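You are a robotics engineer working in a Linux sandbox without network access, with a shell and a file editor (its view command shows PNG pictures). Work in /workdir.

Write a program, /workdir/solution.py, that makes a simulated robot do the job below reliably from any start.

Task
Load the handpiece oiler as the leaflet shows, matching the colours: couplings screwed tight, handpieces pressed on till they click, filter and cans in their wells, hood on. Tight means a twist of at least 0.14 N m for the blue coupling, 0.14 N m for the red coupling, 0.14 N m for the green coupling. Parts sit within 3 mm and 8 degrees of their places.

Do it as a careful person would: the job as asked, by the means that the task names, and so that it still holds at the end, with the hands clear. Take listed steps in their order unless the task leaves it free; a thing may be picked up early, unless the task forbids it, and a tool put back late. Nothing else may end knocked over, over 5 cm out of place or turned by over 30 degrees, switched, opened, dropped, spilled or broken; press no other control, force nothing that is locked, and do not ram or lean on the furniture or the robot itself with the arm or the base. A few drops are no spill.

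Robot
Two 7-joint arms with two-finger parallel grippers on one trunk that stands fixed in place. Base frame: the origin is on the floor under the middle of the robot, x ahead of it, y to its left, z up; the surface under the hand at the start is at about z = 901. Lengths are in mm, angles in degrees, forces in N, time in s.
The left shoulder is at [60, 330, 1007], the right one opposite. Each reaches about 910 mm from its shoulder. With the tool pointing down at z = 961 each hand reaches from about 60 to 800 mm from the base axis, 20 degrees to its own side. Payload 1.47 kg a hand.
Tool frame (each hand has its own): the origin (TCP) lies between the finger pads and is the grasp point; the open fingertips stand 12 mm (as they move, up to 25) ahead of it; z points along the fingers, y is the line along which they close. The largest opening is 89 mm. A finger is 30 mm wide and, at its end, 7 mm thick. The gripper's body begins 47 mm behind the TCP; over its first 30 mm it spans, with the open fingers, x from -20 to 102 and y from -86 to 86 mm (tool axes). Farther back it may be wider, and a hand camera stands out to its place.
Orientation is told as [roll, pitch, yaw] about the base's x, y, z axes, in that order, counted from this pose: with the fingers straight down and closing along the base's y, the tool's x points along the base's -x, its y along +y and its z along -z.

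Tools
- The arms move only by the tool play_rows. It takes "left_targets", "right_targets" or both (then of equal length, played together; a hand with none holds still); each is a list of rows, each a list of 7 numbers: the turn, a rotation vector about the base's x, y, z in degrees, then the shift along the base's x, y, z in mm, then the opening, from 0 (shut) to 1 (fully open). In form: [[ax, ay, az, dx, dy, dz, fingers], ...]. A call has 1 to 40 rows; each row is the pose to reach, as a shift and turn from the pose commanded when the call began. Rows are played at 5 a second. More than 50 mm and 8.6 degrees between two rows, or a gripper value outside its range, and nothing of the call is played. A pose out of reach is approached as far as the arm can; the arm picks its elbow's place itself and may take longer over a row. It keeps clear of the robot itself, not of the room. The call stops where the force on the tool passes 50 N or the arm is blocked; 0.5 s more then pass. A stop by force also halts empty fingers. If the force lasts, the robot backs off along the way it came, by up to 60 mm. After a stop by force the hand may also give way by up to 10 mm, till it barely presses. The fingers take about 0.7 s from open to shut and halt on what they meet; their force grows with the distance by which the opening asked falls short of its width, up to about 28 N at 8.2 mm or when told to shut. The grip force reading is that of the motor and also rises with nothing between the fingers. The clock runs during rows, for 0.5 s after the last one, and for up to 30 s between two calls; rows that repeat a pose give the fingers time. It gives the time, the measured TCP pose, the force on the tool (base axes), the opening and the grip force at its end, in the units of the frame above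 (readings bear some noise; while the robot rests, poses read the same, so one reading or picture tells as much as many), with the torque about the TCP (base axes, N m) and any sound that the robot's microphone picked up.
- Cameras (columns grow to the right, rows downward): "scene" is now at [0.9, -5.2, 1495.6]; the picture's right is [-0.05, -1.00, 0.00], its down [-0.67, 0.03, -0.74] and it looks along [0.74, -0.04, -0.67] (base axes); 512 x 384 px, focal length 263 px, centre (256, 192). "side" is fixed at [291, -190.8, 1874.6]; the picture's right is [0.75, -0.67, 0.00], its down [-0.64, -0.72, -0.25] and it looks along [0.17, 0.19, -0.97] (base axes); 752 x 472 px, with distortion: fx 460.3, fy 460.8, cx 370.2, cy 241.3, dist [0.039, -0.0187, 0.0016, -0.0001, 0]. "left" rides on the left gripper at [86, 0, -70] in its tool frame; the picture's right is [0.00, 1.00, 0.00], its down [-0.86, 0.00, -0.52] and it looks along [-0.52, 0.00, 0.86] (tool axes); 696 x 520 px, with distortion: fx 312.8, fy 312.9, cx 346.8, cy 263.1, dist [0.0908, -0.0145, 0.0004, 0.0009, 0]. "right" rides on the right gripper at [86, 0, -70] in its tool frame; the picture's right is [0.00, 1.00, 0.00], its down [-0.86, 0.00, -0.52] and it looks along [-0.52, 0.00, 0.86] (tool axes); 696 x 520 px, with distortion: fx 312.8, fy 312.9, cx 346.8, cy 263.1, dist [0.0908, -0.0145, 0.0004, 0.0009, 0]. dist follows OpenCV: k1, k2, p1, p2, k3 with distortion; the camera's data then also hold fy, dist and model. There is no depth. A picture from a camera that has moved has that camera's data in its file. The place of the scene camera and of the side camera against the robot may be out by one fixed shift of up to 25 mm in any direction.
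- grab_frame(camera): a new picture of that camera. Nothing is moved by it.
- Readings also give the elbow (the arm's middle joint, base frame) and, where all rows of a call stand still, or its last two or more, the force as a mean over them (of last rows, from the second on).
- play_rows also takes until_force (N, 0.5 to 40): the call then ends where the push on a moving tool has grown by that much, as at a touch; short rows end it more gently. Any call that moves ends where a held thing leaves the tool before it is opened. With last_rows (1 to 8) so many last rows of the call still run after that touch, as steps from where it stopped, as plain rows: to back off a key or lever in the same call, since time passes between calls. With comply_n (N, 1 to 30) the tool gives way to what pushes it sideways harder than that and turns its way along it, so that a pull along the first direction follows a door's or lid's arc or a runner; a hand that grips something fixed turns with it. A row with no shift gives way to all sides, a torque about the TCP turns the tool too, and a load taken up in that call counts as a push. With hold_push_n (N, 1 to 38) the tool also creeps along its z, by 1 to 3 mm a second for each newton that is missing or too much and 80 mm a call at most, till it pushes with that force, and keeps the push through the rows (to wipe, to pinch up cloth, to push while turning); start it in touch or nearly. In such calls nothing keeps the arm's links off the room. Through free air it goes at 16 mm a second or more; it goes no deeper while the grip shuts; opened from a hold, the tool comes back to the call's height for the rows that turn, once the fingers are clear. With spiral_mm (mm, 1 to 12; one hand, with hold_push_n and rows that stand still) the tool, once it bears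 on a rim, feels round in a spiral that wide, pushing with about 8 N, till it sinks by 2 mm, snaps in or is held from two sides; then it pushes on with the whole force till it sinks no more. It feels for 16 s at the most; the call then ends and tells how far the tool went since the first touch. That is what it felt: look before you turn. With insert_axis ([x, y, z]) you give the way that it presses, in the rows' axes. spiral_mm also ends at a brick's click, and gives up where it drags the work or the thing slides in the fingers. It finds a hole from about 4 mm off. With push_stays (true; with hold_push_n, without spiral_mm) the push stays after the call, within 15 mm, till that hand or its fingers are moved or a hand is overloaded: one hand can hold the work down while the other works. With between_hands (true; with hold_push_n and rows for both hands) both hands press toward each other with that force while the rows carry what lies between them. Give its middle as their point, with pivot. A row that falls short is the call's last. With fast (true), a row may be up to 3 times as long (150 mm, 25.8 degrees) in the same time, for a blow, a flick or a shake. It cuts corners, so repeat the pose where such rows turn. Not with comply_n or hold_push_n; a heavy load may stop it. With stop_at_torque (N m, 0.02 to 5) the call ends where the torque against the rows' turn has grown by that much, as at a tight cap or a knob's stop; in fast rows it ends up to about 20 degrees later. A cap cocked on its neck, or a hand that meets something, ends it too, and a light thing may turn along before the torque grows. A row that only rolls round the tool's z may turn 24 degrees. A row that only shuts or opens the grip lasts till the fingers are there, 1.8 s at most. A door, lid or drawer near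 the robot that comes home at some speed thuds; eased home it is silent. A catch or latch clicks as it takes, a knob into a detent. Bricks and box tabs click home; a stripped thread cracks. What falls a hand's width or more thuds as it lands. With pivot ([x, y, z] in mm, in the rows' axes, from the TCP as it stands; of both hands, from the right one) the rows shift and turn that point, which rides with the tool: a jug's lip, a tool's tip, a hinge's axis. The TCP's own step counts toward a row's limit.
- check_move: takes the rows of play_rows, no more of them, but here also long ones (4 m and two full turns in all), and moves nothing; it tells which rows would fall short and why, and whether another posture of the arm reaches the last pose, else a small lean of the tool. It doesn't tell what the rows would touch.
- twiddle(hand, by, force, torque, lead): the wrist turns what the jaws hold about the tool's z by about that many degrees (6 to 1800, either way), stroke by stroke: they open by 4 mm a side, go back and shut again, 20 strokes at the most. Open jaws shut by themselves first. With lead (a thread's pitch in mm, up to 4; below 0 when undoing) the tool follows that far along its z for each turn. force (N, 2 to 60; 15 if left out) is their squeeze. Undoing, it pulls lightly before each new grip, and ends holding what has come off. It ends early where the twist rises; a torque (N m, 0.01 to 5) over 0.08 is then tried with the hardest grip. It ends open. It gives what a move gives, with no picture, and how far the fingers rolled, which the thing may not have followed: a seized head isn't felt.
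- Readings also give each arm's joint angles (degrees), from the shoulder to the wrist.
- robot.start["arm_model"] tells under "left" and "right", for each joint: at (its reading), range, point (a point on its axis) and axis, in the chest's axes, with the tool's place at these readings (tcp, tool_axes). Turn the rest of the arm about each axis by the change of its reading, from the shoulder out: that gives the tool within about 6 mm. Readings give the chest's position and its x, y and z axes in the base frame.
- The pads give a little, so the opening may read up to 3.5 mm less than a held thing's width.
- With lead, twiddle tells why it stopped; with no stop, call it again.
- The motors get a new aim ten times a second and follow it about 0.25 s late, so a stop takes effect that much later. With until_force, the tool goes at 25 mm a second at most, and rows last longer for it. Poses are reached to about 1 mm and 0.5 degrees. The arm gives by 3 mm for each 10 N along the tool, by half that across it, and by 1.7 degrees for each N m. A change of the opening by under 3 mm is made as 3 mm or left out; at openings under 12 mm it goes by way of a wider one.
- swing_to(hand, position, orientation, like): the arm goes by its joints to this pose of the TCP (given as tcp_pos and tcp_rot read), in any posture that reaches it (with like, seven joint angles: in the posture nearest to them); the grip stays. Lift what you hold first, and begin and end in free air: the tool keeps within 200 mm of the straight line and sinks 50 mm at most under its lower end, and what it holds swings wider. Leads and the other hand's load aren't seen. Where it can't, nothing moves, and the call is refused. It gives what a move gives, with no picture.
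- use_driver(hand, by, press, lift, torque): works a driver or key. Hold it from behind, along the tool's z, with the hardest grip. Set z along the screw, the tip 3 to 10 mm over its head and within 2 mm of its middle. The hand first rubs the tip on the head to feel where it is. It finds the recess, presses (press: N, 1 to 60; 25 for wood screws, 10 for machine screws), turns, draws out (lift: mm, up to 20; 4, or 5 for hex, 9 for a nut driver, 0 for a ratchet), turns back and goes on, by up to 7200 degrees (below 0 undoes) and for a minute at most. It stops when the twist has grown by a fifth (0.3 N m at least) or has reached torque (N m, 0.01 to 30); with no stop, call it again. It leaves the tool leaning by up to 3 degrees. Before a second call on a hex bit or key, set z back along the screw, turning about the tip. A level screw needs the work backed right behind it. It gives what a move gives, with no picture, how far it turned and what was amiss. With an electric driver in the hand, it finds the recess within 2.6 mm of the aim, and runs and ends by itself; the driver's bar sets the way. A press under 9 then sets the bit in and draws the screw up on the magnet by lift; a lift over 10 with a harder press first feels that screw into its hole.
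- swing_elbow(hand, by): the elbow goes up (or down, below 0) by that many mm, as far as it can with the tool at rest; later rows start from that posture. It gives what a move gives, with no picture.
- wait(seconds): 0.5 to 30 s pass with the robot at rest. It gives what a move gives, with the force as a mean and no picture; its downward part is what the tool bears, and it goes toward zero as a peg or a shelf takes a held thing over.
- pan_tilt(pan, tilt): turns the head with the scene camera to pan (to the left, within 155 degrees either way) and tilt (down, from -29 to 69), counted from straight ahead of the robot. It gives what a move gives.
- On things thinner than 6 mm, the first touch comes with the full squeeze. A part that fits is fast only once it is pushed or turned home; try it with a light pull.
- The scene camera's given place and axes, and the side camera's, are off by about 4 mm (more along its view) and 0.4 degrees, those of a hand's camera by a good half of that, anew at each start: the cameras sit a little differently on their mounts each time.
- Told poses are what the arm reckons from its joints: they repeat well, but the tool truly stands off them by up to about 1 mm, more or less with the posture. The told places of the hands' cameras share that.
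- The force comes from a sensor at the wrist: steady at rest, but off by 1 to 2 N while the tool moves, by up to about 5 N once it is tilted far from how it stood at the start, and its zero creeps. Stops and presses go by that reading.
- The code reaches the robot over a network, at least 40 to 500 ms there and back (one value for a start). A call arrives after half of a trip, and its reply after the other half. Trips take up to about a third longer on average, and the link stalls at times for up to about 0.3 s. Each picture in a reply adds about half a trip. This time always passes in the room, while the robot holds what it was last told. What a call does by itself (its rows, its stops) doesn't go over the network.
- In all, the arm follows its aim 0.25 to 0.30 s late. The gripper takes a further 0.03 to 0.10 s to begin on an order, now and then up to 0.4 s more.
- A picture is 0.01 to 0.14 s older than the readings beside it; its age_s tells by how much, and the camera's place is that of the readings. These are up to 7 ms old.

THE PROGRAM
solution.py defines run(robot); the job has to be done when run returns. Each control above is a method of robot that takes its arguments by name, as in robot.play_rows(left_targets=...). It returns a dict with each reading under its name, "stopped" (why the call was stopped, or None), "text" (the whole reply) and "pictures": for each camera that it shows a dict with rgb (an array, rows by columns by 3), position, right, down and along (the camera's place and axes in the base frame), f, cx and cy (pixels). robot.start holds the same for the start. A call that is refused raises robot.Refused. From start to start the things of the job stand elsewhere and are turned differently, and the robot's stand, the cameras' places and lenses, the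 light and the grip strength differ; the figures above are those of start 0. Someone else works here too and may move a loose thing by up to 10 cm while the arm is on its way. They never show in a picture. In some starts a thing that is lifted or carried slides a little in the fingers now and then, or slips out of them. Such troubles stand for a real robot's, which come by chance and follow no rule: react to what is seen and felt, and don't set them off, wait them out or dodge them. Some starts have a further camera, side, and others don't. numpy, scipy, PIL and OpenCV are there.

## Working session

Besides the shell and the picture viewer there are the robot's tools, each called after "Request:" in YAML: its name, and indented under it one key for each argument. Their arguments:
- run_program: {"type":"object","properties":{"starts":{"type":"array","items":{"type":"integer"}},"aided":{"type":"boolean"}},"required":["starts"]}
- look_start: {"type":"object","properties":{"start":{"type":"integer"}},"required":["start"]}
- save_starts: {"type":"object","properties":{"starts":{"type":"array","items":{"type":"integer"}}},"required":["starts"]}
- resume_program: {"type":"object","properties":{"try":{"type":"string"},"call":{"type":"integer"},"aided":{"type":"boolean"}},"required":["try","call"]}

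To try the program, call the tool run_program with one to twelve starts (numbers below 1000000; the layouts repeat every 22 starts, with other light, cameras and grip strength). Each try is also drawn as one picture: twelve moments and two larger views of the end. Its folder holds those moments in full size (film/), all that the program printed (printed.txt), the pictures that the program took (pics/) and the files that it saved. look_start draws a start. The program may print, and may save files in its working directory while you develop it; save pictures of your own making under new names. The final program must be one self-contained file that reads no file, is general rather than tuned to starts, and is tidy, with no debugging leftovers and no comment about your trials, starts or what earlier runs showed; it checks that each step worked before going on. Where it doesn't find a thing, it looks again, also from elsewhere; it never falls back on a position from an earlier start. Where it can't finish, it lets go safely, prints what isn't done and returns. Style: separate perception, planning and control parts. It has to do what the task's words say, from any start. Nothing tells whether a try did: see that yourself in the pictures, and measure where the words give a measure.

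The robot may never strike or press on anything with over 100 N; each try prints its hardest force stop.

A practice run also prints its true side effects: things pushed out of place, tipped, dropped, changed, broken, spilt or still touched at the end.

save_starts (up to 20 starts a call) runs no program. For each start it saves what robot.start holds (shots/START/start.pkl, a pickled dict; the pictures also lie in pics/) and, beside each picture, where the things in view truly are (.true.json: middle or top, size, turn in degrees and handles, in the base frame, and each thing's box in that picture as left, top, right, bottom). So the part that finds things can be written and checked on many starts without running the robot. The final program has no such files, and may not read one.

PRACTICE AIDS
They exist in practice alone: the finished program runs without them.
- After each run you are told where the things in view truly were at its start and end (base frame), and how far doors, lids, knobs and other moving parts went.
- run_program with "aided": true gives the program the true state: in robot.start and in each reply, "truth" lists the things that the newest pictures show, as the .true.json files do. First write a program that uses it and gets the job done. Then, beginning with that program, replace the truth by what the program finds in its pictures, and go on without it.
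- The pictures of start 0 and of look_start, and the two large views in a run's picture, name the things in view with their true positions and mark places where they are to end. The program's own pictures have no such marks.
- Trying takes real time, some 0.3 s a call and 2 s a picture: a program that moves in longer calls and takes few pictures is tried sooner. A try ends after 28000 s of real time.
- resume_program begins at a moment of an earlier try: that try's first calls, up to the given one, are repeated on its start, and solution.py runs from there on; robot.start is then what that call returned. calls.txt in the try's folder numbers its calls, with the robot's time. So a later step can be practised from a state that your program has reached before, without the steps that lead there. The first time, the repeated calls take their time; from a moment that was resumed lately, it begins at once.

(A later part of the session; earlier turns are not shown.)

```bash
cd /workdir && ls -la . src dev && cat src/a_geom.py src/b_shapes.py
```

```text
.:
total 80
drwxr-xr-x  9 agent agent  4096 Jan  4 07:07 .
drwxr-xr-x 22 root  root   4096 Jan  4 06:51 ..
drwxr-xr-x  2 agent agent  4096 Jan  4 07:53 dev
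drwxr-xr-x  2 agent agent  4096 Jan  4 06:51 pics
drwxr-xr-x 21 agent agent  4096 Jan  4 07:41 runs
drwxr-xr-x 27 agent agent  4096 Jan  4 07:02 shots
-rw-r--r--  1 agent agent 41051 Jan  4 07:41 solution.py
drwxr-xr-x  2 agent agent  4096 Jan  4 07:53 src
drwxr-xr-x  3 agent agent  4096 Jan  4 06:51 start0
drwxr-xr-x  2 agent agent  4096 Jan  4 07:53 tmp

dev:
total 56
drwxr-xr-x 2 agent agent 4096 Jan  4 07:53 .
drwxr-xr-x 9 agent agent 4096 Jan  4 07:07 ..
-rw-r--r-- 1 agent agent 5105 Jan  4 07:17 ba.py
-rw-r--r-- 1 agent agent 1300 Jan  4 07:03 base0.py
-rw-r--r-- 1 agent agent 4587 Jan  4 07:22 base1.py
-rw-r--r-- 1 agent agent 1233 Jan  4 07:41 data.py
-rw-r--r-- 1 agent agent   45 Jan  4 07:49 mk.sh
-rw-r--r-- 1 agent agent  982 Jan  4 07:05 mont.py
-rw-r--r-- 1 agent agent  662 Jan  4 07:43 rect.py
-rw-r--r-- 1 agent agent 1391 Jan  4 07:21 t_find.py
-rw-r--r-- 1 agent agent 2611 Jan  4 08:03 t_plan.py
-rw-r--r-- 1 agent agent 1372 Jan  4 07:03 truth.py

src:
total 88
drwxr-xr-x 2 agent agent  4096 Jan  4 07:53 .
drwxr-xr-x 9 agent agent  4096 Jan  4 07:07 ..
-rw-r--r-- 1 agent agent  3890 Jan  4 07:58 a_geom.py
-rw-r--r-- 1 agent agent  9000 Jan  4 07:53 b_shapes.py
-rw-r--r-- 1 agent agent  7671 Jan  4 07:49 c_view.py
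-rw-r--r-- 1 agent agent  2354 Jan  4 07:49 d_calib.py
-rw-r--r-- 1 agent agent 15146 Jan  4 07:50 e_find.py
-rw-r--r-- 1 agent agent  5743 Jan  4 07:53 f_room.py
-rw-r--r-- 1 agent agent  5450 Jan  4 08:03 p_kin.py
-rw-r--r-- 1 agent agent 19952 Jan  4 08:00 q_plan.py
"""Loads the handpiece oiler: couplings, handpieces, filter, cans and hood, in the leaflet's order.

Lengths are in mm, angles in degrees, and poses are in the robot's base frame unless named otherwise.
"""
import itertools
from dataclasses import dataclass, replace
from functools import lru_cache

import cv2
import numpy as np
from scipy import ndimage
from scipy.optimize import least_squares
from scipy.sparse.csgraph import dijkstra
from scipy.spatial.transform import Rotation
from scipy.stats import theilslopes

# ======================================================================================
# Geometry
# ======================================================================================

X, Y, UP = np.eye(3)


def unit(v):
    v = np.asarray(v, float)
    return v / np.maximum(np.linalg.norm(v, axis=-1, keepdims=True), 1e-12)


def norm(v):
    return float(np.linalg.norm(v))


def level(v):
    """The horizontal part of a vector."""
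    return np.array([v[0], v[1], 0.0])


def heading(degrees):
    return np.array([np.cos(np.radians(degrees)), np.sin(np.radians(degrees)), 0.0])


def azimuth(v):
    return float(np.degrees(np.arctan2(v[1], v[0])))


def wrap(degrees, period=360.0):
    return (degrees + period / 2) % period - period / 2


def angle_between(a, b):
    return float(np.degrees(np.arccos(np.clip(unit(a) @ unit(b), -1, 1))))


def turn(rotvec):
    """Rotation matrix of a rotation vector given in degrees."""
    return Rotation.from_rotvec(np.asarray(rotvec, float), degrees=True).as_matrix()


def turn_of(matrix):
    return Rotation.from_matrix(matrix).as_rotvec(degrees=True)


def turn_onto(a, b):
    """The least rotation that takes direction a to direction b."""
    across = np.cross(a, b)
    if norm(across) < 1e-9:
        across = axes_along(a)[:, 0]
    return turn(unit(across) * angle_between(a, b))


def axes_along(z, x=None):
    """Right-handed axes with the given z, and x as near to the hint as it can be."""
    z = unit(z)
    if x is None or norm(np.cross(z, x)) < 1e-6:
        x = X if abs(z[0]) < 0.8 else Y
    y = unit(np.cross(z, x))
    return np.column_stack([np.cross(y, z), y, z])


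class Pose:
    """A rigid frame: origin p and axes as the columns of R."""

    def __init__(self, p=(0, 0, 0), R=np.eye(3)):
        self.p = np.array(p, float)
        self.R = np.array(R, float)

    def __matmul__(self, other):
        return Pose(self.p + self.R @ other.p, self.R @ other.R)

    def inv(self):
        return Pose(-self.R.T @ self.p, self.R.T)

    def at(self, points):
        return np.asarray(points, float) @ self.R.T + self.p

    def local(self, points):
        return (np.asarray(points, float) - self.p) @ self.R

    def shifted(self, by):
        return Pose(self.p + by, self.R)

    def turned(self, rotvec, about=None):
        about = self.p if about is None else about
        R = turn(rotvec)
        return Pose(about + R @ (self.p - about), R @ self.R)

    def towards(self, other, share):
        return Pose(self.p + share * (other.p - self.p), turn(share * turn_of(other.R @ self.R.T)) @ self.R)

    def angle_to(self, other):
        return norm(turn_of(other.R @ self.R.T))

    @property
    def x(self):
        return self.R[:, 0]

    @property
    def y(self):
        return self.R[:, 1]

    @property
    def z(self):
        return self.R[:, 2]


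TOOL_AT_ZERO = np.diag([-1.0, 1.0, -1.0])


def tool_axes(roll_pitch_yaw):
    return Rotation.from_euler("xyz", roll_pitch_yaw, degrees=True).as_matrix() @ TOOL_AT_ZERO


def tool_angles(R):
    return Rotation.from_matrix(R @ TOOL_AT_ZERO).as_euler("xyz", degrees=True)


def tool_down(camera_side, lean=0.0):
    """Tool axes with the camera toward an azimuth; a positive lean swings the fingers toward that side."""
    x = heading(camera_side)
    R = axes_along(-UP, x)
    return turn(R[:, 1] * lean) @ R


# ======================================================================================
# The shapes of the things (at scale 1; the scale is measured on the oiler) and of the hand
# ======================================================================================

@dataclass(frozen=True, eq=False)
class Round:
    """A cylinder or cone about the z axis of a frame."""
    colour: str
    low: float
    high: float
    radius: float
    top_radius: float = 0.0
    frame: Pose = Pose()

    def scaled(self, s):
        return Round(self.colour, s * self.low, s * self.high, s * self.radius, s * self.top_radius,
                     Pose(s * self.frame.p, self.frame.R))

    @property
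    def middle(self):
        return self.frame.at((self.low + self.high) / 2 * UP)

    def radius_at(self, z):
        return np.interp(z, [self.low, self.high], [self.radius, self.top_radius]) if self.top_radius else self.radius

    def ring(self, z, count):
        a = np.linspace(0, 2 * np.pi, count, endpoint=False)
        r = self.radius_at(z)
        return self.frame.at(np.column_stack([r * np.cos(a), r * np.sin(a), np.full(count, z)]))

    def corners(self, count=48):
        return np.vstack([self.ring(self.low, count), self.ring(self.high, count)])

    def skin(self, spacing=12.0):
        """Points all over the surface."""
        levels = np.linspace(self.low, self.high, int((self.high - self.low) / spacing) + 2)
        return np.vstack([self.ring(z, 12) for z in levels])

    def distance(self, points):
        p = self.frame.local(points)
        out = np.hypot(p[..., 0], p[..., 1]) - self.radius_at(p[..., 2])
        over = np.abs(p[..., 2] - (self.high + self.low) / 2) - (self.high - self.low) / 2
        return np.hypot(np.maximum(out, 0), np.maximum(over, 0)) + np.minimum(np.maximum(out, over), 0)


def rod(colour, start, end, radius, end_radius=0.0):
    along = np.subtract(end, start)
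    return Round(colour, 0, norm(along), radius, end_radius, Pose(start, axes_along(along)))


@dataclass(frozen=True, eq=False)
class Box:
    colour: str
    low: tuple
    high: tuple

    def scaled(self, s):
        return Box(self.colour, tuple(s * v for v in self.low), tuple(s * v for v in self.high))

    @property
    def middle(self):
        return np.add(self.low, self.high) / 2

    def corners(self, count=None):
        return np.array(list(itertools.product(*zip(self.low, self.high))), float)

    def skin(self, spacing=12.0):
        """Points all over the surface."""
        lines = [np.linspace(a, b, int((b - a) / spacing) + 2) for a, b in zip(self.low, self.high)]
        points = np.array(list(itertools.product(*lines)))
        return points[self.distance(points) > -1e-6]

    def distance(self, points):
        x, y, z = np.moveaxis(np.abs(points - self.middle) - np.subtract(self.high, self.low) / 2, -1, 0)
        outside = np.sqrt(np.maximum(x, 0) ** 2 + np.maximum(y, 0) ** 2 + np.maximum(z, 0) ** 2)
        return outside + np.minimum(np.maximum(np.maximum(x, y), z), 0)


@dataclass(eq=False)
class Thing:
    """A rigid thing made of convex solids."""
    name: str
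    solids: list
    pose: Pose = None
    margin: float = 1.5  # how much farther than usual the robot keeps off it

    def distance(self, points):
        local = self.pose.local(points)
        return np.min([s.distance(local) for s in self.solids], 0)


@dataclass(eq=False)
class Part(Thing):
    """A thing to be loaded. Its frame has the origin in the middle of its foot and z upward."""
    kind: str = ""
    seat: Pose = None           # where it belongs, in the oiler's frame
    entry: float = 0.0          # how high over the seat its foot meets the stud, spigot or rim that guides it
    rest: float = 0.0           # how high over the seat it stays until it is screwed or pressed home
    width: float = 0.0          # between the fingers
    shank: tuple = ()           # the stretch of its axis that the fingers may hold
    finger_heights: tuple = ()  # heights over its foot down to which the fingers may reach
    done: bool = False

    @property
    def key(self):
        """The solid by whose colour the part is known."""
        return self.solids[0]

    @property
    def colour(self):
        return self.key.colour

    @property
    def height(self):
        return max(s.corners(8)[:, 2].max() for s in self.solids)

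    @property
    def centre(self):
        return self.pose.at(self.key.middle)


# The oiler's frame: origin under its middle on the board, x toward the wells, y to the left.
STUD_X, WELL_X, DECK_Z, PLATE_Z = -38.0, 52.0, 38.0, 45.1
STUD_Y = {"blue": 58.0, "red": 0.0, "green": -58.0}
WELL_Y = {"yellow": 64.0, "teal": 0.0, "purple": -64.0}
STUD_HEIGHT, COLLAR_HEIGHT, CAN_WELL_DEPTH, FILTER_WELL_DEPTH = 10.0, 16.0, 24.2, 17.3
BOARD_THICKNESS, LEAFLET_LEAN = 7.7, 20.0
STUDS = {colour: Pose([STUD_X, y, PLATE_Z]) for colour, y in STUD_Y.items()}
WELLS = {colour: Pose([WELL_X, y, DECK_Z]) for colour, y in WELL_Y.items()}
OILER_MARKS = ([Round(colour, -0.01, 0, 17.85, 0, stud) for colour, stud in STUDS.items()]
               + [Round(colour, 0, CAN_WELL_DEPTH, 26.7, 0, WELLS[colour]) for colour in ("yellow", "purple")]
               + [Round("teal", 0, FILTER_WELL_DEPTH, 19.3, 0, WELLS["teal"])])
OILER_BODY = ([Box("white", (-88, -102, 0), (88, 102, DECK_Z)), Box("steel", (-65, -87, DECK_Z), (-11, 87, PLATE_Z))]
              + [Round("steel", 0, STUD_HEIGHT, 4, 0, stud) for stud in STUDS.values()])
CROWN = np.array([3.5, 0.0, 96.0])  # the highest point of a handpiece's head


def make_parts(scale):
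    """The loose parts in the leaflet's order."""
    def part(name, kind, seat, solids, entry, rest, width, shank, finger_heights):
        return Part(name, [s.scaled(scale) for s in solids], kind=kind, seat=Pose(scale * seat.p), entry=scale * entry,
                    rest=rest, width=scale * width, shank=scale * np.array(shank),
                    finger_heights=scale * np.array(finger_heights))

    def coupling(colour):
        solids = [Round(colour, 0, COLLAR_HEIGHT, 12.8), Round("steel", COLLAR_HEIGHT, 35, 4.8)]
        return part(f"{colour} coupling", "coupling", STUDS[colour], solids, entry=STUD_HEIGHT, rest=3.5,
                    width=25.8, shank=(0, COLLAR_HEIGHT), finger_heights=(-6.5, -1.5, 2.2, 10))

    def handpiece(colour):
        solids = [Round(colour, 4, 15, 10), Round("steel", 0, 4, 10), Round("steel", 15, 38, 10),
                  Round("steel", 38, 57, 10, 8.2), Round("steel", 57, 67, 8.2, 6.3),
                  rod("steel", (0, 0, 67), (6.3, 0, 88), 5.9, 3.7), rod("steel", (1.7, 0, 92.5), (16, 0, 88.5), 4.1)]
        return part(f"{colour} handpiece", "handpiece", STUDS[colour].shifted(COLLAR_HEIGHT * UP), solids, entry=19,
                    rest=1.7, width=20, shank=(0, 44), finger_heights=(12, 20, 27, 33))

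    def can(name, colour):
        solids = [Round(colour, 5, 95, 22.6), Round("steel", 0, 5, 22.4), Round("steel", 95, 110, 22.4, 14),
                  Round("steel", 110, 116, 12.5)]
        return part(name, "can", WELLS[colour], solids, entry=CAN_WELL_DEPTH, rest=0, width=44.8, shank=(0, 95),
                    finger_heights=(38, 52, 66, 78))

    mist_filter = part("mist filter", "filter", WELLS["teal"],
                       [Round("teal", 44, 55.6, 14.9), Round("cream", 6, 44, 14.4), Round("black", 0, 6, 15)],
                       entry=FILTER_WELL_DEPTH, rest=0, width=30, shank=(0, 56), finger_heights=(14, 24, 33, 42))
    hood = part("splash hood", "hood", Pose([STUD_X, 0, DECK_Z]),
                [Box("teal", (-7, -23.2, 130.5), (7, 23.2, 148.3)), Box("clear", (-30, -90, 0), (30, 90, 131))],
                entry=PLATE_Z - DECK_Z, rest=0, width=47, shank=(131, 149), finger_heights=(133.5,))
    return ([coupling(c) for c in STUDS] + [handpiece(c) for c in STUDS]
            + [mist_filter, can("cleaner can", "purple"), can("oil can", "yellow"), hood])


WIDEST_GAP, PAD_HALF_WIDTH, PAD_LENGTH = 88.8, 14.6, 37.0
PALM = [Box("white", (-27, -51, -85), (27, 51, -47)), Box("white", (-38, -50, -150), (38, 50, -85)),
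        Box("black", (-54, -17, -118), (-30, 17, -80)), rod("black", (101, 0, -91), (85, 0, -68), 16),
        rod("black", (36, 0, -123), (86, 0, -91), 8), Round("white", -178, -150, 54), Round("white", -285, -178, 40)]


def fingertip(gap):
    """How far the fingertips stand ahead of the TCP: they swing on links of 55 mm."""
    return np.sqrt(55.0 ** 2 - (gap / 2 - 8.94) ** 2) - 30.04


def finger_boxes(gap):
    """The two fingers, and then their knuckles and links, in the tool frame."""
    y, z = gap / 2, fingertip(gap)
    one_side = [((-15, y, z - 39), (15, y + 8, z)), ((-12, y - 4, z - 54), (12, y + 19, z - 39)),
                ((-12, y - 12, z - 70), (12, y + 34, z - 51)), ((-8, y + 10, z - 95), (8, min(y + 50, 86), z - 63))]
    return [box for a, b in one_side
            for box in (Box("black", a, b), Box("black", (a[0], -b[1], a[2]), (b[0], -a[1], b[2])))]
```

```bash
cd /workdir && cat src/c_view.py src/d_calib.py
```

```text
# ======================================================================================
# Perception
# ======================================================================================

# Hue, its spread, and the least and greatest saturation.
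HUES = {"red": (0, 14, 0.40, 2), "yellow": (45, 12, 0.45, 2), "green": (140, 20, 0.34, 2),
        "teal": (187, 14, 0.21, 0.62), "blue": (220, 11, 0.42, 2), "purple": (275, 18, 0.28, 2),
        "cream": (33, 22, 0.065, 0.3), "cloth": (192, 16, 0.36, 2)}


def ramp(value, low, high):
    return np.clip((value - low) / (high - low), 0, 1)


class View:
    """One picture with its camera."""

    def __init__(self, picture):
        self.told = self.camera = Pose(picture["position"], axes_along(picture["along"], picture["right"]))
        self.focal = np.array([picture["f"], picture.get("fy", picture["f"])])
        self.centre = np.array([picture["cx"], picture["cy"]])
        self.lens = np.array(picture.get("dist", np.zeros(5)), float)
        self.rgb = self._balanced(cv2.GaussianBlur(np.asarray(picture["rgb"], np.float32), (0, 0), 0.6))
        self.hsv = cv2.cvtColor(cv2.GaussianBlur(self.rgb, (0, 0), 0.6), cv2.COLOR_RGB2HSV)
        self.grey = self.rgb.mean(2)
        self.size = np.array(self.rgb.shape[1::-1])
        self.open = np.ones(self.rgb.shape[:2], np.float32)
        self._shares = {}

    @staticmethod
    def _balanced(rgb):
        """Takes out the colour cast, judged by the bright, greyish parts of the picture."""
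        sample = rgb[::6, ::6].reshape(-1, 3) + 1
        light = sample.mean(1)
        tint = sample / light[:, None]
        plain = (np.ptp(tint, axis=1) < 0.4) & (sample.max(1) < 250) & (light >= np.median(light))
        return rgb / np.median(tint[plain], 0).astype(np.float32) if plain.sum() > 200 else rgb

    def pixels(self, rays):
        """Pixels of points given in the camera's own frame."""
        x, y = np.moveaxis(np.clip(rays[..., :2] / np.maximum(rays[..., 2:], 1e-3), -1.9, 1.9), -1, 0)
        k1, k2, p1, p2, k3 = self.lens
        r2 = np.minimum(x * x + y * y, 3.6)
        gain = 1 + r2 * (k1 + r2 * (k2 + r2 * k3))
        bent = np.stack([x * gain + 2 * p1 * x * y + p2 * (r2 + 2 * x * x),
                         y * gain + p1 * (r2 + 2 * y * y) + 2 * p2 * x * y], -1)
        return bent * self.focal + self.centre

    def project(self, points):
        return self.pixels(self.camera.local(points))

    def rays(self, pixels):
        K = np.array([[self.focal[0], 0, self.centre[0]], [0, self.focal[1], self.centre[1]], [0, 0, 1]])
        flat = cv2.undistortPoints(np.asarray(pixels, float).reshape(-1, 1, 2), K, self.lens)[:, 0]
        return unit(np.column_stack([flat, np.ones(len(flat))]) @ self.camera.R.T)

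    def on_level(self, pixels, z):
        rays = self.rays(pixels)
        return self.camera.p + rays * ((z - self.camera.p[2]) / np.minimum(rays[:, 2:], -1e-3))

    def share(self, colour):
        """How surely each pixel has this colour, from 0 to 1."""
        if colour not in self._shares:
            hue, spread, least, most = HUES[colour]
            h, s, v = cv2.split(self.hsv)
            self._shares[colour] = (ramp(np.abs(wrap(h - hue)), spread + 6, spread - 2) * ramp(s * v, 3, 8)
                                    * ramp(s, 0.78 * least, 1.22 * least) * ramp(s, most, 0.8 * most)).astype(np.float32)
        return self._shares[colour]

    def ride_on(self, tool, mount, gap):
        """Makes this a hand camera's view: sets its true place and blanks out the hand."""
        self.camera = tool @ mount
        self.open[:] = 1
        for box in finger_boxes(gap) + [Box("white", (-22, -86, -62), (22, 86, -47))]:
            self.paint(self.open, tool.at(box.corners()), 0, 3)

    def paint(self, image, corners, value, grown=0):
        """Fills the outline of a convex solid."""
        seen = self.camera.local(corners)
        if (seen[:, 2] > 5).all():
            hull = cv2.convexHull(np.round(self.pixels(seen)).astype(np.int32))
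            cv2.fillConvexPoly(image, hull, float(value))
            if grown:
                cv2.polylines(image, [hull], True, float(value), 2 * grown)

    def past(self, things, colour):
        """For each pixel, how far one sees past these things; 0 where they show the same colour."""
        depth = np.full(self.open.shape, 1e4, np.float32)
        solids = [(norm(t.pose.at(s.middle) - self.camera.p), t.pose.at(s.corners(16)), s.colour)
                  for t in things for s in t.solids if s.colour != "clear"]
        for distance, corners, _ in sorted(solids, key=lambda s: -s[0]):
            self.paint(depth, corners, distance, 1)
        for _, corners, own in solids:
            if own == colour:
                self.paint(depth, corners, 0, 2)
        return depth * self.open


def sample(image, pixels, outside=0.0):
    """Values of a picture at pixels of any array shape."""
    pixels = np.asarray(pixels, np.float32)
    flat = pixels.reshape(-1, 2)
    grid = np.resize(flat, (len(flat) // 1024 + 1, 1024, 2))
    values = cv2.remap(image, grid, None, cv2.INTER_LINEAR, borderValue=(outside,) * 3)
    return values.reshape(-1, *image.shape[2:])[:len(flat)].reshape(pixels.shape[:-1] + image.shape[2:])


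def outline(view, pose, corners, spacing=3.0):
    """Points (in the thing's frame) along the outline of a convex solid, and the outline's normals in the picture."""
    seen = view.camera.local(pose.at(corners))
    flat = (seen[:, :2] / np.maximum(seen[:, 2:], 20) * view.focal).astype(np.float32)
    order = cv2.convexHull(flat, returnPoints=False)[:, 0]
    loop = np.append(order, order[0])
    sides = np.diff(flat[loop], axis=0)
    run = np.append(0, np.cumsum(np.linalg.norm(sides, axis=1)))
    count = int(np.clip(run[-1] / spacing, 12, 90))
    at = (np.arange(count) + 0.5) / count * run[-1]
    points = np.column_stack([np.interp(at, run, c) for c in corners[loop].T])
    along = unit(sides[np.clip(np.searchsorted(run, at) - 1, 0, len(sides) - 1)])
    return points, np.column_stack([along[:, 1], -along[:, 0]])


def peak_of(steps, strength, merit):
    """Per row: where the strength peaks, to a fraction of a step, at the peak of most merit; and that merit."""
    peaks = (strength >= np.roll(strength, 1, 1)) & (strength >= np.roll(strength, -1, 1))
    peaks[:, :2] = peaks[:, -2:] = False
    best = np.clip((merit * peaks).argmax(1), 2, len(steps) - 3)
    rows = np.arange(len(best))
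    before, here, after = (strength[rows, best + k] for k in (-2, 0, 2))
    shift = np.clip((after - before) / np.maximum(2 * here - before - after, 1e-6), -1.5, 1.5)
    return steps[best] + shift * (steps[1] - steps[0]), (merit * peaks)[rows, best]


def edge_strength(view, lines):
    """How fast the colour changes along lines of pixels."""
    return np.linalg.norm(ndimage.gaussian_filter1d(sample(view.rgb, lines), 1.0, axis=-2, order=1), axis=-1)


def find_edges(view, pixels, normals, colour, reach):
    """Along each normal: how far off the border of the colour (any edge, for greys) lies, and whether there is one."""
    steps = np.arange(-reach - 2, reach + 2.01, 0.5)
    lines = pixels[:, None] + steps[:, None] * normals[:, None]
    strength = edge_strength(view, lines)
    merit = np.sqrt(strength) * np.exp(-0.5 * (steps / reach) ** 2)
    if colour in HUES:
        share = sample(view.share(colour), lines)
        merit *= np.pad(np.maximum(share[:, :-8] - share[:, 8:], 0), ((0, 0), (4, 4))) ** 2
    offset, merit = peak_of(steps, strength, merit)
    return offset, (merit > (0.25 if colour in HUES else 1.2)) & ((lines > 1) & (lines < view.size - 2)).all((1, 2))


NOMINAL_MOUNT = Pose([85.7, 0, -70.2], axes_along([-0.5167, 0, 0.8562], Y))
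FINGER_EDGES = (((14.55, 47.3, 10.89), (14.55, 50.8, 10.89), 5), ((14.55, 51.81, 9), (14.55, 51.81, -4), 12),
                ((14.55, 52.72, -9), (14.55, 52.72, -26), 12), ((10, 44.01, 10.61), (-10, 44.01, 10.61), 14),
                ((-14.34, 44.01, 7), (-14.34, 44.01, -22), 16), ((14.52, 44.01, 6), (14.52, 44.01, -22), 8),
                ((-10, 44.01, -26.35), (10, 44.01, -26.35), 8))


def find_mount(views):
    """Where a hand's camera truly sits in the tool frame, from the edges of the open fingers in its pictures.

    Gives the mount and the median misfit in pixels.
    """
    points = np.vstack([np.linspace(a, b, n) * [1, side, 1] for side in (-1, 1) for a, b, n in FINGER_EDGES])
    along = np.vstack([np.tile(unit(np.subtract(b, a)), (n, 1)) for _ in (-1, 1) for a, b, n in FINGER_EDGES])

    def mount(change):
        return NOMINAL_MOUNT.turned(change[3:]).shifted(change[:3])

    def project(p, change=np.zeros(6)):
        return views[0].pixels(mount(change).local(p))

    pixels = project(points)
    normals = unit(project(points + along) - pixels)[:, ::-1] * [1, -1]
    steps = np.arange(-30, 30.1, 0.5)
    lines = pixels[:, None] + steps[:, None] * normals[:, None]
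    strength = np.mean([np.sqrt(edge_strength(view, lines)) for view in views], 0)
    shifts = np.array(list(itertools.product(np.arange(-7.2, 7.3, 0.45), repeat=3)))
    shifts = shifts[np.linalg.norm(shifts, axis=1) < 8.5]
    merits = []
    for some in np.array_split(shifts, 20):
        offsets = ((project(points - some[:, None]) - pixels) * normals).sum(-1)
        index = np.clip(np.round((offsets - steps[0]) * 2).astype(int), 0, len(steps) - 1)
        merits.append(strength[np.arange(len(points)), index].mean(1))
    change = np.append(shifts[np.concatenate(merits).argmax()], np.zeros(3))
    for _ in range(2):
        near = ((project(points, change) - pixels) * normals).sum(1)
        found, _ = peak_of(steps, strength, strength * np.exp(-0.5 * ((steps - near[:, None]) / 1.5) ** 2))
        fit = least_squares(lambda c: np.append(((project(points, c) - pixels) * normals).sum(1) - found, c[3:] * 6),
                            change, loss="soft_l1", f_scale=0.3)
        change = fit.x
    return mount(change), float(np.median(np.abs(fit.fun)))
```

```bash
cd /workdir && cat src/e_find.py
```

```text
def visible_outline(sight, pose, solid, opaque=(), scale=1.0):
    """The part of a solid's outline that a view shows: points in the thing's frame, their pixels and normals."""
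    view, depth = sight
    points, normals = outline(view, pose, scale * solid.corners())
    pixels = view.project(pose.at(points))
    seen = sample(depth, pixels) > np.linalg.norm(pose.at(points) - view.camera.p, axis=1)
    seen &= ~hidden(points, pose.local(view.camera.p), [s for s in opaque if s is not solid],
                    0.6 if solid.colour in HUES else -0.3)
    return points[seen] / scale, pixels[seen], normals[seen]


def fit_outlines(sights, solids, place, spreads, reaches, opaque=()):
    """Moves a model until the outlines of its solids lie on the edges in all views.

    sights are pairs of a view and its depth map, place(change) gives pose and scale, and spreads tell how large
    each change may be expected. Gives pose, scale and the share of the visible outline that fits.
    """
    spreads = np.array(spreads, float)
    change, fitting = np.zeros(len(spreads)), 0.0
    for reach in reaches:
        pose, scale = place(change)
        matches, visible = [], 0
        for sight, solid in itertools.product(sights, solids):
            points, pixels, normals = visible_outline(sight, pose, solid, opaque, scale)
            if len(points):
                offsets, found = find_edges(sight[0], pixels, normals, solid.colour, reach)
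                visible += len(points)
                matches.append((sight[0], points[found], normals[found], (pixels + offsets[:, None] * normals)[found]))
        if not matches:
            break

        def misfit(c):
            at, size = place(c)
            return np.concatenate([((v.project(at.at(size * p)) - edge) * n).sum(1) for v, p, n, edge in matches])

        def cost(c):
            off = misfit(c) / (0.2 * reach)
            return np.append(0.5 * np.sign(off) * np.sqrt(np.log1p(off ** 2)), c / spreads)

        change = least_squares(cost, change, x_scale=spreads, max_nfev=12).x
        fitting = (np.abs(misfit(change)) < 1.3).sum() / max(visible, 12)
    return *place(change), float(fitting)


def hidden(points, eye, solids, depth=0.0):
    """Which points lie behind one of the solids as seen from the eye, all in one frame."""
    if not solids:
        return np.zeros(points.shape[:-1], bool)
    along = np.array([2, 5, 9, 14, 20, 28, 38, 50, 65, 80, 95.0])
    way = points[..., None, :] + along[:, None] * unit(eye - points)[..., None, :]
    return np.any([(s.distance(way) < -depth).any(-1) for s in solids], 0)


def agreement(sights, solids, places, axes, opaque=()):
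    """For many poses: how well the solids are filled with their colours, and free of them just outside (0 to 1)."""
    round_about = np.linspace(0, 2 * np.pi, 10, endpoint=False)
    scores = []
    for solid in solids:
        others = [s for s in opaque if s is not solid]
        corners = solid.corners(12) - solid.middle
        middles = places + axes @ solid.middle
        total, weight = np.zeros(len(places)), np.zeros(len(places))
        for view, depth in sights:
            pixels = view.project(middles)
            if not ((pixels > -30) & (pixels < view.size + 30)).all(1).any():
                continue
            eye = np.einsum("nij,ni->nj", axes, view.camera.p - places)
            sight = unit(eye - solid.middle)
            across = unit(np.cross(sight, UP + 1e-3 * X))
            outward = (np.cos(round_about)[:, None] * across[:, None]
                       + np.sin(round_about)[:, None] * np.cross(sight, across)[:, None])
            rim = corners[(outward @ corners.T).argmax(2)]
            rim, outward = (np.concatenate([a, (a + np.roll(a, 1, 1)) / 2], 1) for a in (rim, outward))
            distance = np.linalg.norm(middles - view.camera.p, axis=1)
            margin = 1.5 + 1.8 * distance / view.focal[0]
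            points = solid.middle + np.concatenate([0.75 * rim, rim + margin[:, None, None] * outward], 1)
            pixels = view.project(places[:, None] + points @ axes.transpose(0, 2, 1))
            seen = sample(depth, pixels) > distance[:, None]
            seen[:, :20] &= ~hidden(points[:, :20], eye[:, None], others)
            share = sample(view.share(solid.colour), pixels) * seen
            inside, outside = (share[:, k].sum(1) / np.maximum(seen[:, k].sum(1), 1) for k in (np.s_[:20], np.s_[20:]))
            total += seen[:, :20].mean(1) * (inside - outside)
            weight += seen[:, :20].mean(1)
        scores.append(total / (weight + 0.12))
    return np.mean(scores, 0)


def blobs(view, colour, depth):
    """Middles and areas of the patches of a colour."""
    mask = ((view.share(colour) > 0.5) & (depth > 0)).astype(np.uint8)
    _, _, stats, middles = cv2.connectedComponentsWithStats(cv2.morphologyEx(mask, cv2.MORPH_OPEN, np.ones((2, 2))))
    keep = np.flatnonzero(stats[1:, cv2.CC_STAT_AREA] >= 8) + 1
    keep = keep[np.argsort(-stats[keep, cv2.CC_STAT_AREA])][:25]
    return middles[keep] - 0.5, stats[keep, cv2.CC_STAT_AREA]


def stacked(poses):
    return np.array([p.p for p in poses]), np.array([p.R for p in poses])


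def sights_of(views, things, colour=None):
    return [(view, view.past(things, colour)) for view in views]


def find_oiler(views, surface_z, things=()):
    """The oiler's pose and scale, from its row of blue, red and green discs and its wells; or None."""
    sights = sights_of(views, things)
    poses = []
    for view, depth in sights:
        spots = {mark: blobs(view, mark.colour, depth)[0][:5] for mark in OILER_MARKS if mark.colour != "teal"}
        for first, second in itertools.combinations([mark for mark in spots if len(spots[mark])], 2):
            apart = first.middle - second.middle
            for a, b in itertools.product(*(view.on_level(spots[mark], surface_z + BOARD_THICKNESS + mark.middle[2])
                                            for mark in (first, second))):
                if abs(norm(a - b) / norm(apart) - 1) < 0.2:
                    R = turn((azimuth(a - b) - azimuth(apart)) * UP)
                    poses.append(Pose((a + b - R @ (first.middle + second.middle)) / 2, R))
    for index in np.argsort(-agreement(sights, OILER_MARKS, *stacked(poses)))[:3] if poses else ():
        pose, scale, fitting = fit_outlines(sights, OILER_MARKS,
                                            lambda c: (poses[index].turned(c[3] * UP).shifted(c[:3]), 1 + c[4]),
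                                            (10, 10, 10, 5, 0.1), (12, 8, 4, 3))
        if fitting > 0.4:
            return pose, scale
    return None


def anchor(view, oiler, things):
    """Corrects a view's camera so that the oiler appears where it is known to be; False if it doesn't show there."""
    marks = coloured(oiler)
    seen, _, fitting = fit_outlines(sights_of([view], things), marks,
                                    lambda c: (oiler.pose.turned(c[3:], view.camera.p).shifted(c[:3]), 1.0),
                                    (1, 1, 1, 0.3, 0.3, 0.3), (7, 4, 3), marks)
    if fitting > 0.3:
        view.camera = oiler.pose @ seen.inv() @ view.camera
    return fitting > 0.3


def coloured(thing):
    return [s for s in thing.solids if s.colour in HUES]


def opaque(thing):
    return [s for s in thing.solids if s.colour != "clear"]


def lowest_point(part, pose):
    return min(pose.at(s.corners(24))[:, 2].min() for s in part.solids)


def resting_axes(part):
    """The ways in which a part can stand or lie, each with the height of its key solid over the surface."""
    lying = [axes_along(heading(a), UP) for a in range(0, 360, 20)]
    standing = [turn(a * UP) for a in range(-90, 90, 15)] if part.kind == "hood" else [np.eye(3)]
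    if part.kind == "filter":
        standing.append(turn(180 * X))
    return [(R, (R @ part.key.middle)[2] - lowest_point(part, Pose(R=R))) for R in standing + lying]


def top_evidence(sights, part, pose):
    """How much the pictures speak for a can's label or a coupling's ringed spigot being where this pose has them."""
    total = 0.0
    for view, depth in sights:
        eye = pose.local(view.camera.p)
        if part.kind == "can":
            heights = np.linspace(0.66, 0.76, 4) * part.key.high
            band = np.array([[part.key.radius * heading(azimuth(eye) + a) + z * UP for z in heights]
                             for a in range(-60, 61, 15)])
        else:
            spigot = part.solids[1]
            band = np.array([[spigot.radius * heading(azimuth(eye) + a) + z * UP
                              for z in np.linspace(spigot.low + 2, spigot.high - 1, 20)] for a in (-50, -25, 0, 25, 50)])
        pixels = view.project(pose.at(band))
        seen = sample(depth, pixels) > norm(eye)
        colour = sample(view.share(part.colour), pixels)
        if part.kind == "can":
            total += ((1 - colour) * seen).mean()
        else:
            light = np.log(sample(view.grey, pixels) + 20)
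            plain = seen & (colour < 0.3)
            ripple = np.abs(light[:, 2:-2] - (light[:, :-4] + light[:, 4:]) / 2)
            total += (np.minimum(ripple, 0.25) * plain[:, :-4] * plain[:, 4:]).mean()
    return total


def outline_contrast(sight, part, pose, solids):
    """How plainly edges run along these solids' outlines: their sum for each of some small shifts of the picture."""
    outlines = [visible_outline(sight, pose, solid, opaque(part))[1:] for solid in solids]
    pixels, normals = (np.vstack(column) for column in zip(*outlines))
    shifts = np.mgrid[-1.6:1.7:0.4, -1.6:1.7:0.4].reshape(2, -1).T
    if not len(pixels):
        return np.zeros(len(shifts))
    at = pixels + shifts[:, None]
    across, along = (np.linalg.norm(sample(sight[0].rgb, at + step) - sample(sight[0].rgb, at - step), axis=-1)
                     for step in (0.7 * normals, 0.7 * normals[:, ::-1] * [1, -1]))
    return np.sqrt(np.maximum(across - along, 0)).sum(1)


def aim_handpiece(sights, part, pose):
    """A handpiece's ring hardly tells whether it stands or which way it lies; its barrel's outline does."""
    ring = pose.at(part.key.middle)
    near = sorted(sights, key=lambda sight: norm(sight[0].camera.p - ring))[:4]
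    poses = [Pose(ring - R @ part.key.middle, R)
             for R in [np.eye(3)] + [axes_along(heading(a), UP) for a in range(0, 360, 4)]]
    return max(poses, key=lambda p: sum(outline_contrast(s, part, p, part.solids[2:4]).max() for s in near)
               * (1.0 if abs(p.z[2]) < 0.8 else 1.6))


def spin_handpiece(sights, part, pose, within=180):
    """The pose turned about the handpiece's axis so that its neck and head lie on their outlines."""
    barrels = [outline_contrast(sight, part, pose, part.solids[2:5]) for sight in sights]

    def contrast(spin):
        spun = pose.turned(spin * pose.z)
        return sum((barrel + outline_contrast(sight, part, spun, part.solids[5:])).max()
                   for sight, barrel in zip(sights, barrels))

    rough = max(np.arange(-within, within, 6), key=contrast)
    return pose.turned(max(rough + np.arange(-6, 7), key=contrast) * pose.z)


def refine_part(sights, part, pose, reaches=(6, 4, 3), settled=False):
    """Fits a resting part's pose to its outline; a settled one keeps its height and tilt. Also tells how sure it is."""
    centre = pose.at(part.key.middle)
    lying = abs(pose.z[2]) < 0.8
    tip_axis = unit(np.cross(pose.z, UP)) if lying else np.zeros(3)

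    def place(c):
        return pose.turned(c[4] * tip_axis, centre).turned(c[3] * UP, centre).shifted(c[:3]), 1.0

    may_turn = 20 if (lying and part.kind != "handpiece") or part.kind == "hood" else 1e-3
    spreads = (5, 5, 1e-2, may_turn, 1e-3) if settled else (5, 5, 4, may_turn, 8)
    fitted, _, fitting = fit_outlines(sights, coloured(part), place, spreads, reaches, opaque(part))
    return fitted, (fitting + colour_match(sights, part, [fitted])[0]) / 2


def colour_match(sights, part, poses):
    return agreement(sights, coloured(part), *stacked(poses), opaque(part))


def find_part(sights, part, levels, allowed):
    """The pose of a resting part and how sure it is (0 to 1); the pose is None if it isn't seen.

    levels are the heights of the surfaces on which it may rest, and allowed(points) tells where it may be.
    """
    ways = resting_axes(part)
    size = norm(np.ptp(part.key.corners(), axis=0))
    spots = {}
    for view, depth in sights:
        middles, areas = blobs(view, part.colour, depth)
        for height, z in itertools.product({round(h) for _, h in ways} if len(areas) else (), levels):
            points = view.on_level(middles, z + height)
            filled = areas * (view.camera.local(points)[:, 2] / view.focal[0] / size) ** 2
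            for point in points[(filled > 0.015) & (filled < 1.0) & allowed(points)]:
                spots.setdefault((height, *np.round(point / 6)), point)
    tries = [Pose(point - R @ part.key.middle, R) for (height, *_), point in spots.items()
             for R, h in ways if round(h) == height]
    if not tries:
        return None, 0.0
    best = []
    for index in np.argsort(-colour_match(sights, part, tries))[:80]:
        pose = tries[index]
        if len(best) < 5 and all(norm(pose.at(part.key.middle) - b.at(part.key.middle)) > size / 2
                                 or abs(pose.z @ b.z) < 0.85 for b in best):
            best.append(pose)
    pose, sureness = max((refine_part(sights, part, pose, (size / 5, 5, 3)) for pose in best), key=lambda fit: fit[1])
    if abs(pose.z[2]) < 0.8 and part.kind in ("coupling", "can"):
        turned_over = pose.turned(180 * pose.x, pose.at(part.key.middle))
        pose = max(pose, turned_over, key=lambda p: top_evidence(sights, part, p))
    elif abs(pose.z[2]) < 0.8 and part.kind == "handpiece":
        pose = aim_handpiece(sights, part, pose)
    return pose, sureness


def find_held(sights, part, tool):
    """The pose of a part between the fingers, where it may have slid and swung, and how sure it is."""
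    pivot = part.pose.at(part.pose.local(tool.at([0, 0, fingertip(part.width) - 10]))[2] * UP)

    def slid(pose, c):
        return pose.turned(c[3] * tool.y + c[4] * np.cross(tool.y, pose.z), pivot).shifted(tool.R @ c[:3])

    down, out = tool.R.T @ -part.pose.z, tool.R.T @ np.cross(tool.y, part.pose.z)
    slides = np.array([[*(a * down + b * out), swing, 0] for a in range(-9, 19, 3) for b in range(-9, 10, 3)
                       for swing in range(-30, 31, 6)])
    tries = [slid(part.pose, c) for c in slides]
    unlikely = np.linalg.norm(slides * [1, 1, 1, 0.5, 0], axis=1) / 200
    rough = tries[(colour_match(sights, part, tries) - unlikely).argmax()]
    spreads = (3, 0.7, 3, 3, 0.3)
    pose, _, fitting = fit_outlines(sights, coloured(part), lambda c: (slid(rough, c), 1.0), spreads, (8, 4, 3), opaque(part))
    if part.kind == "handpiece":
        rough = pose
        pose = fit_outlines(sights, part.solids[:5], lambda c: (slid(rough, c), 1.0), spreads, (4, 3), opaque(part))[0]
        pose = spin_handpiece(sights, part, pose, 30)
    return pose, (fitting + colour_match(sights, part, [pose])[0]) / 2
```

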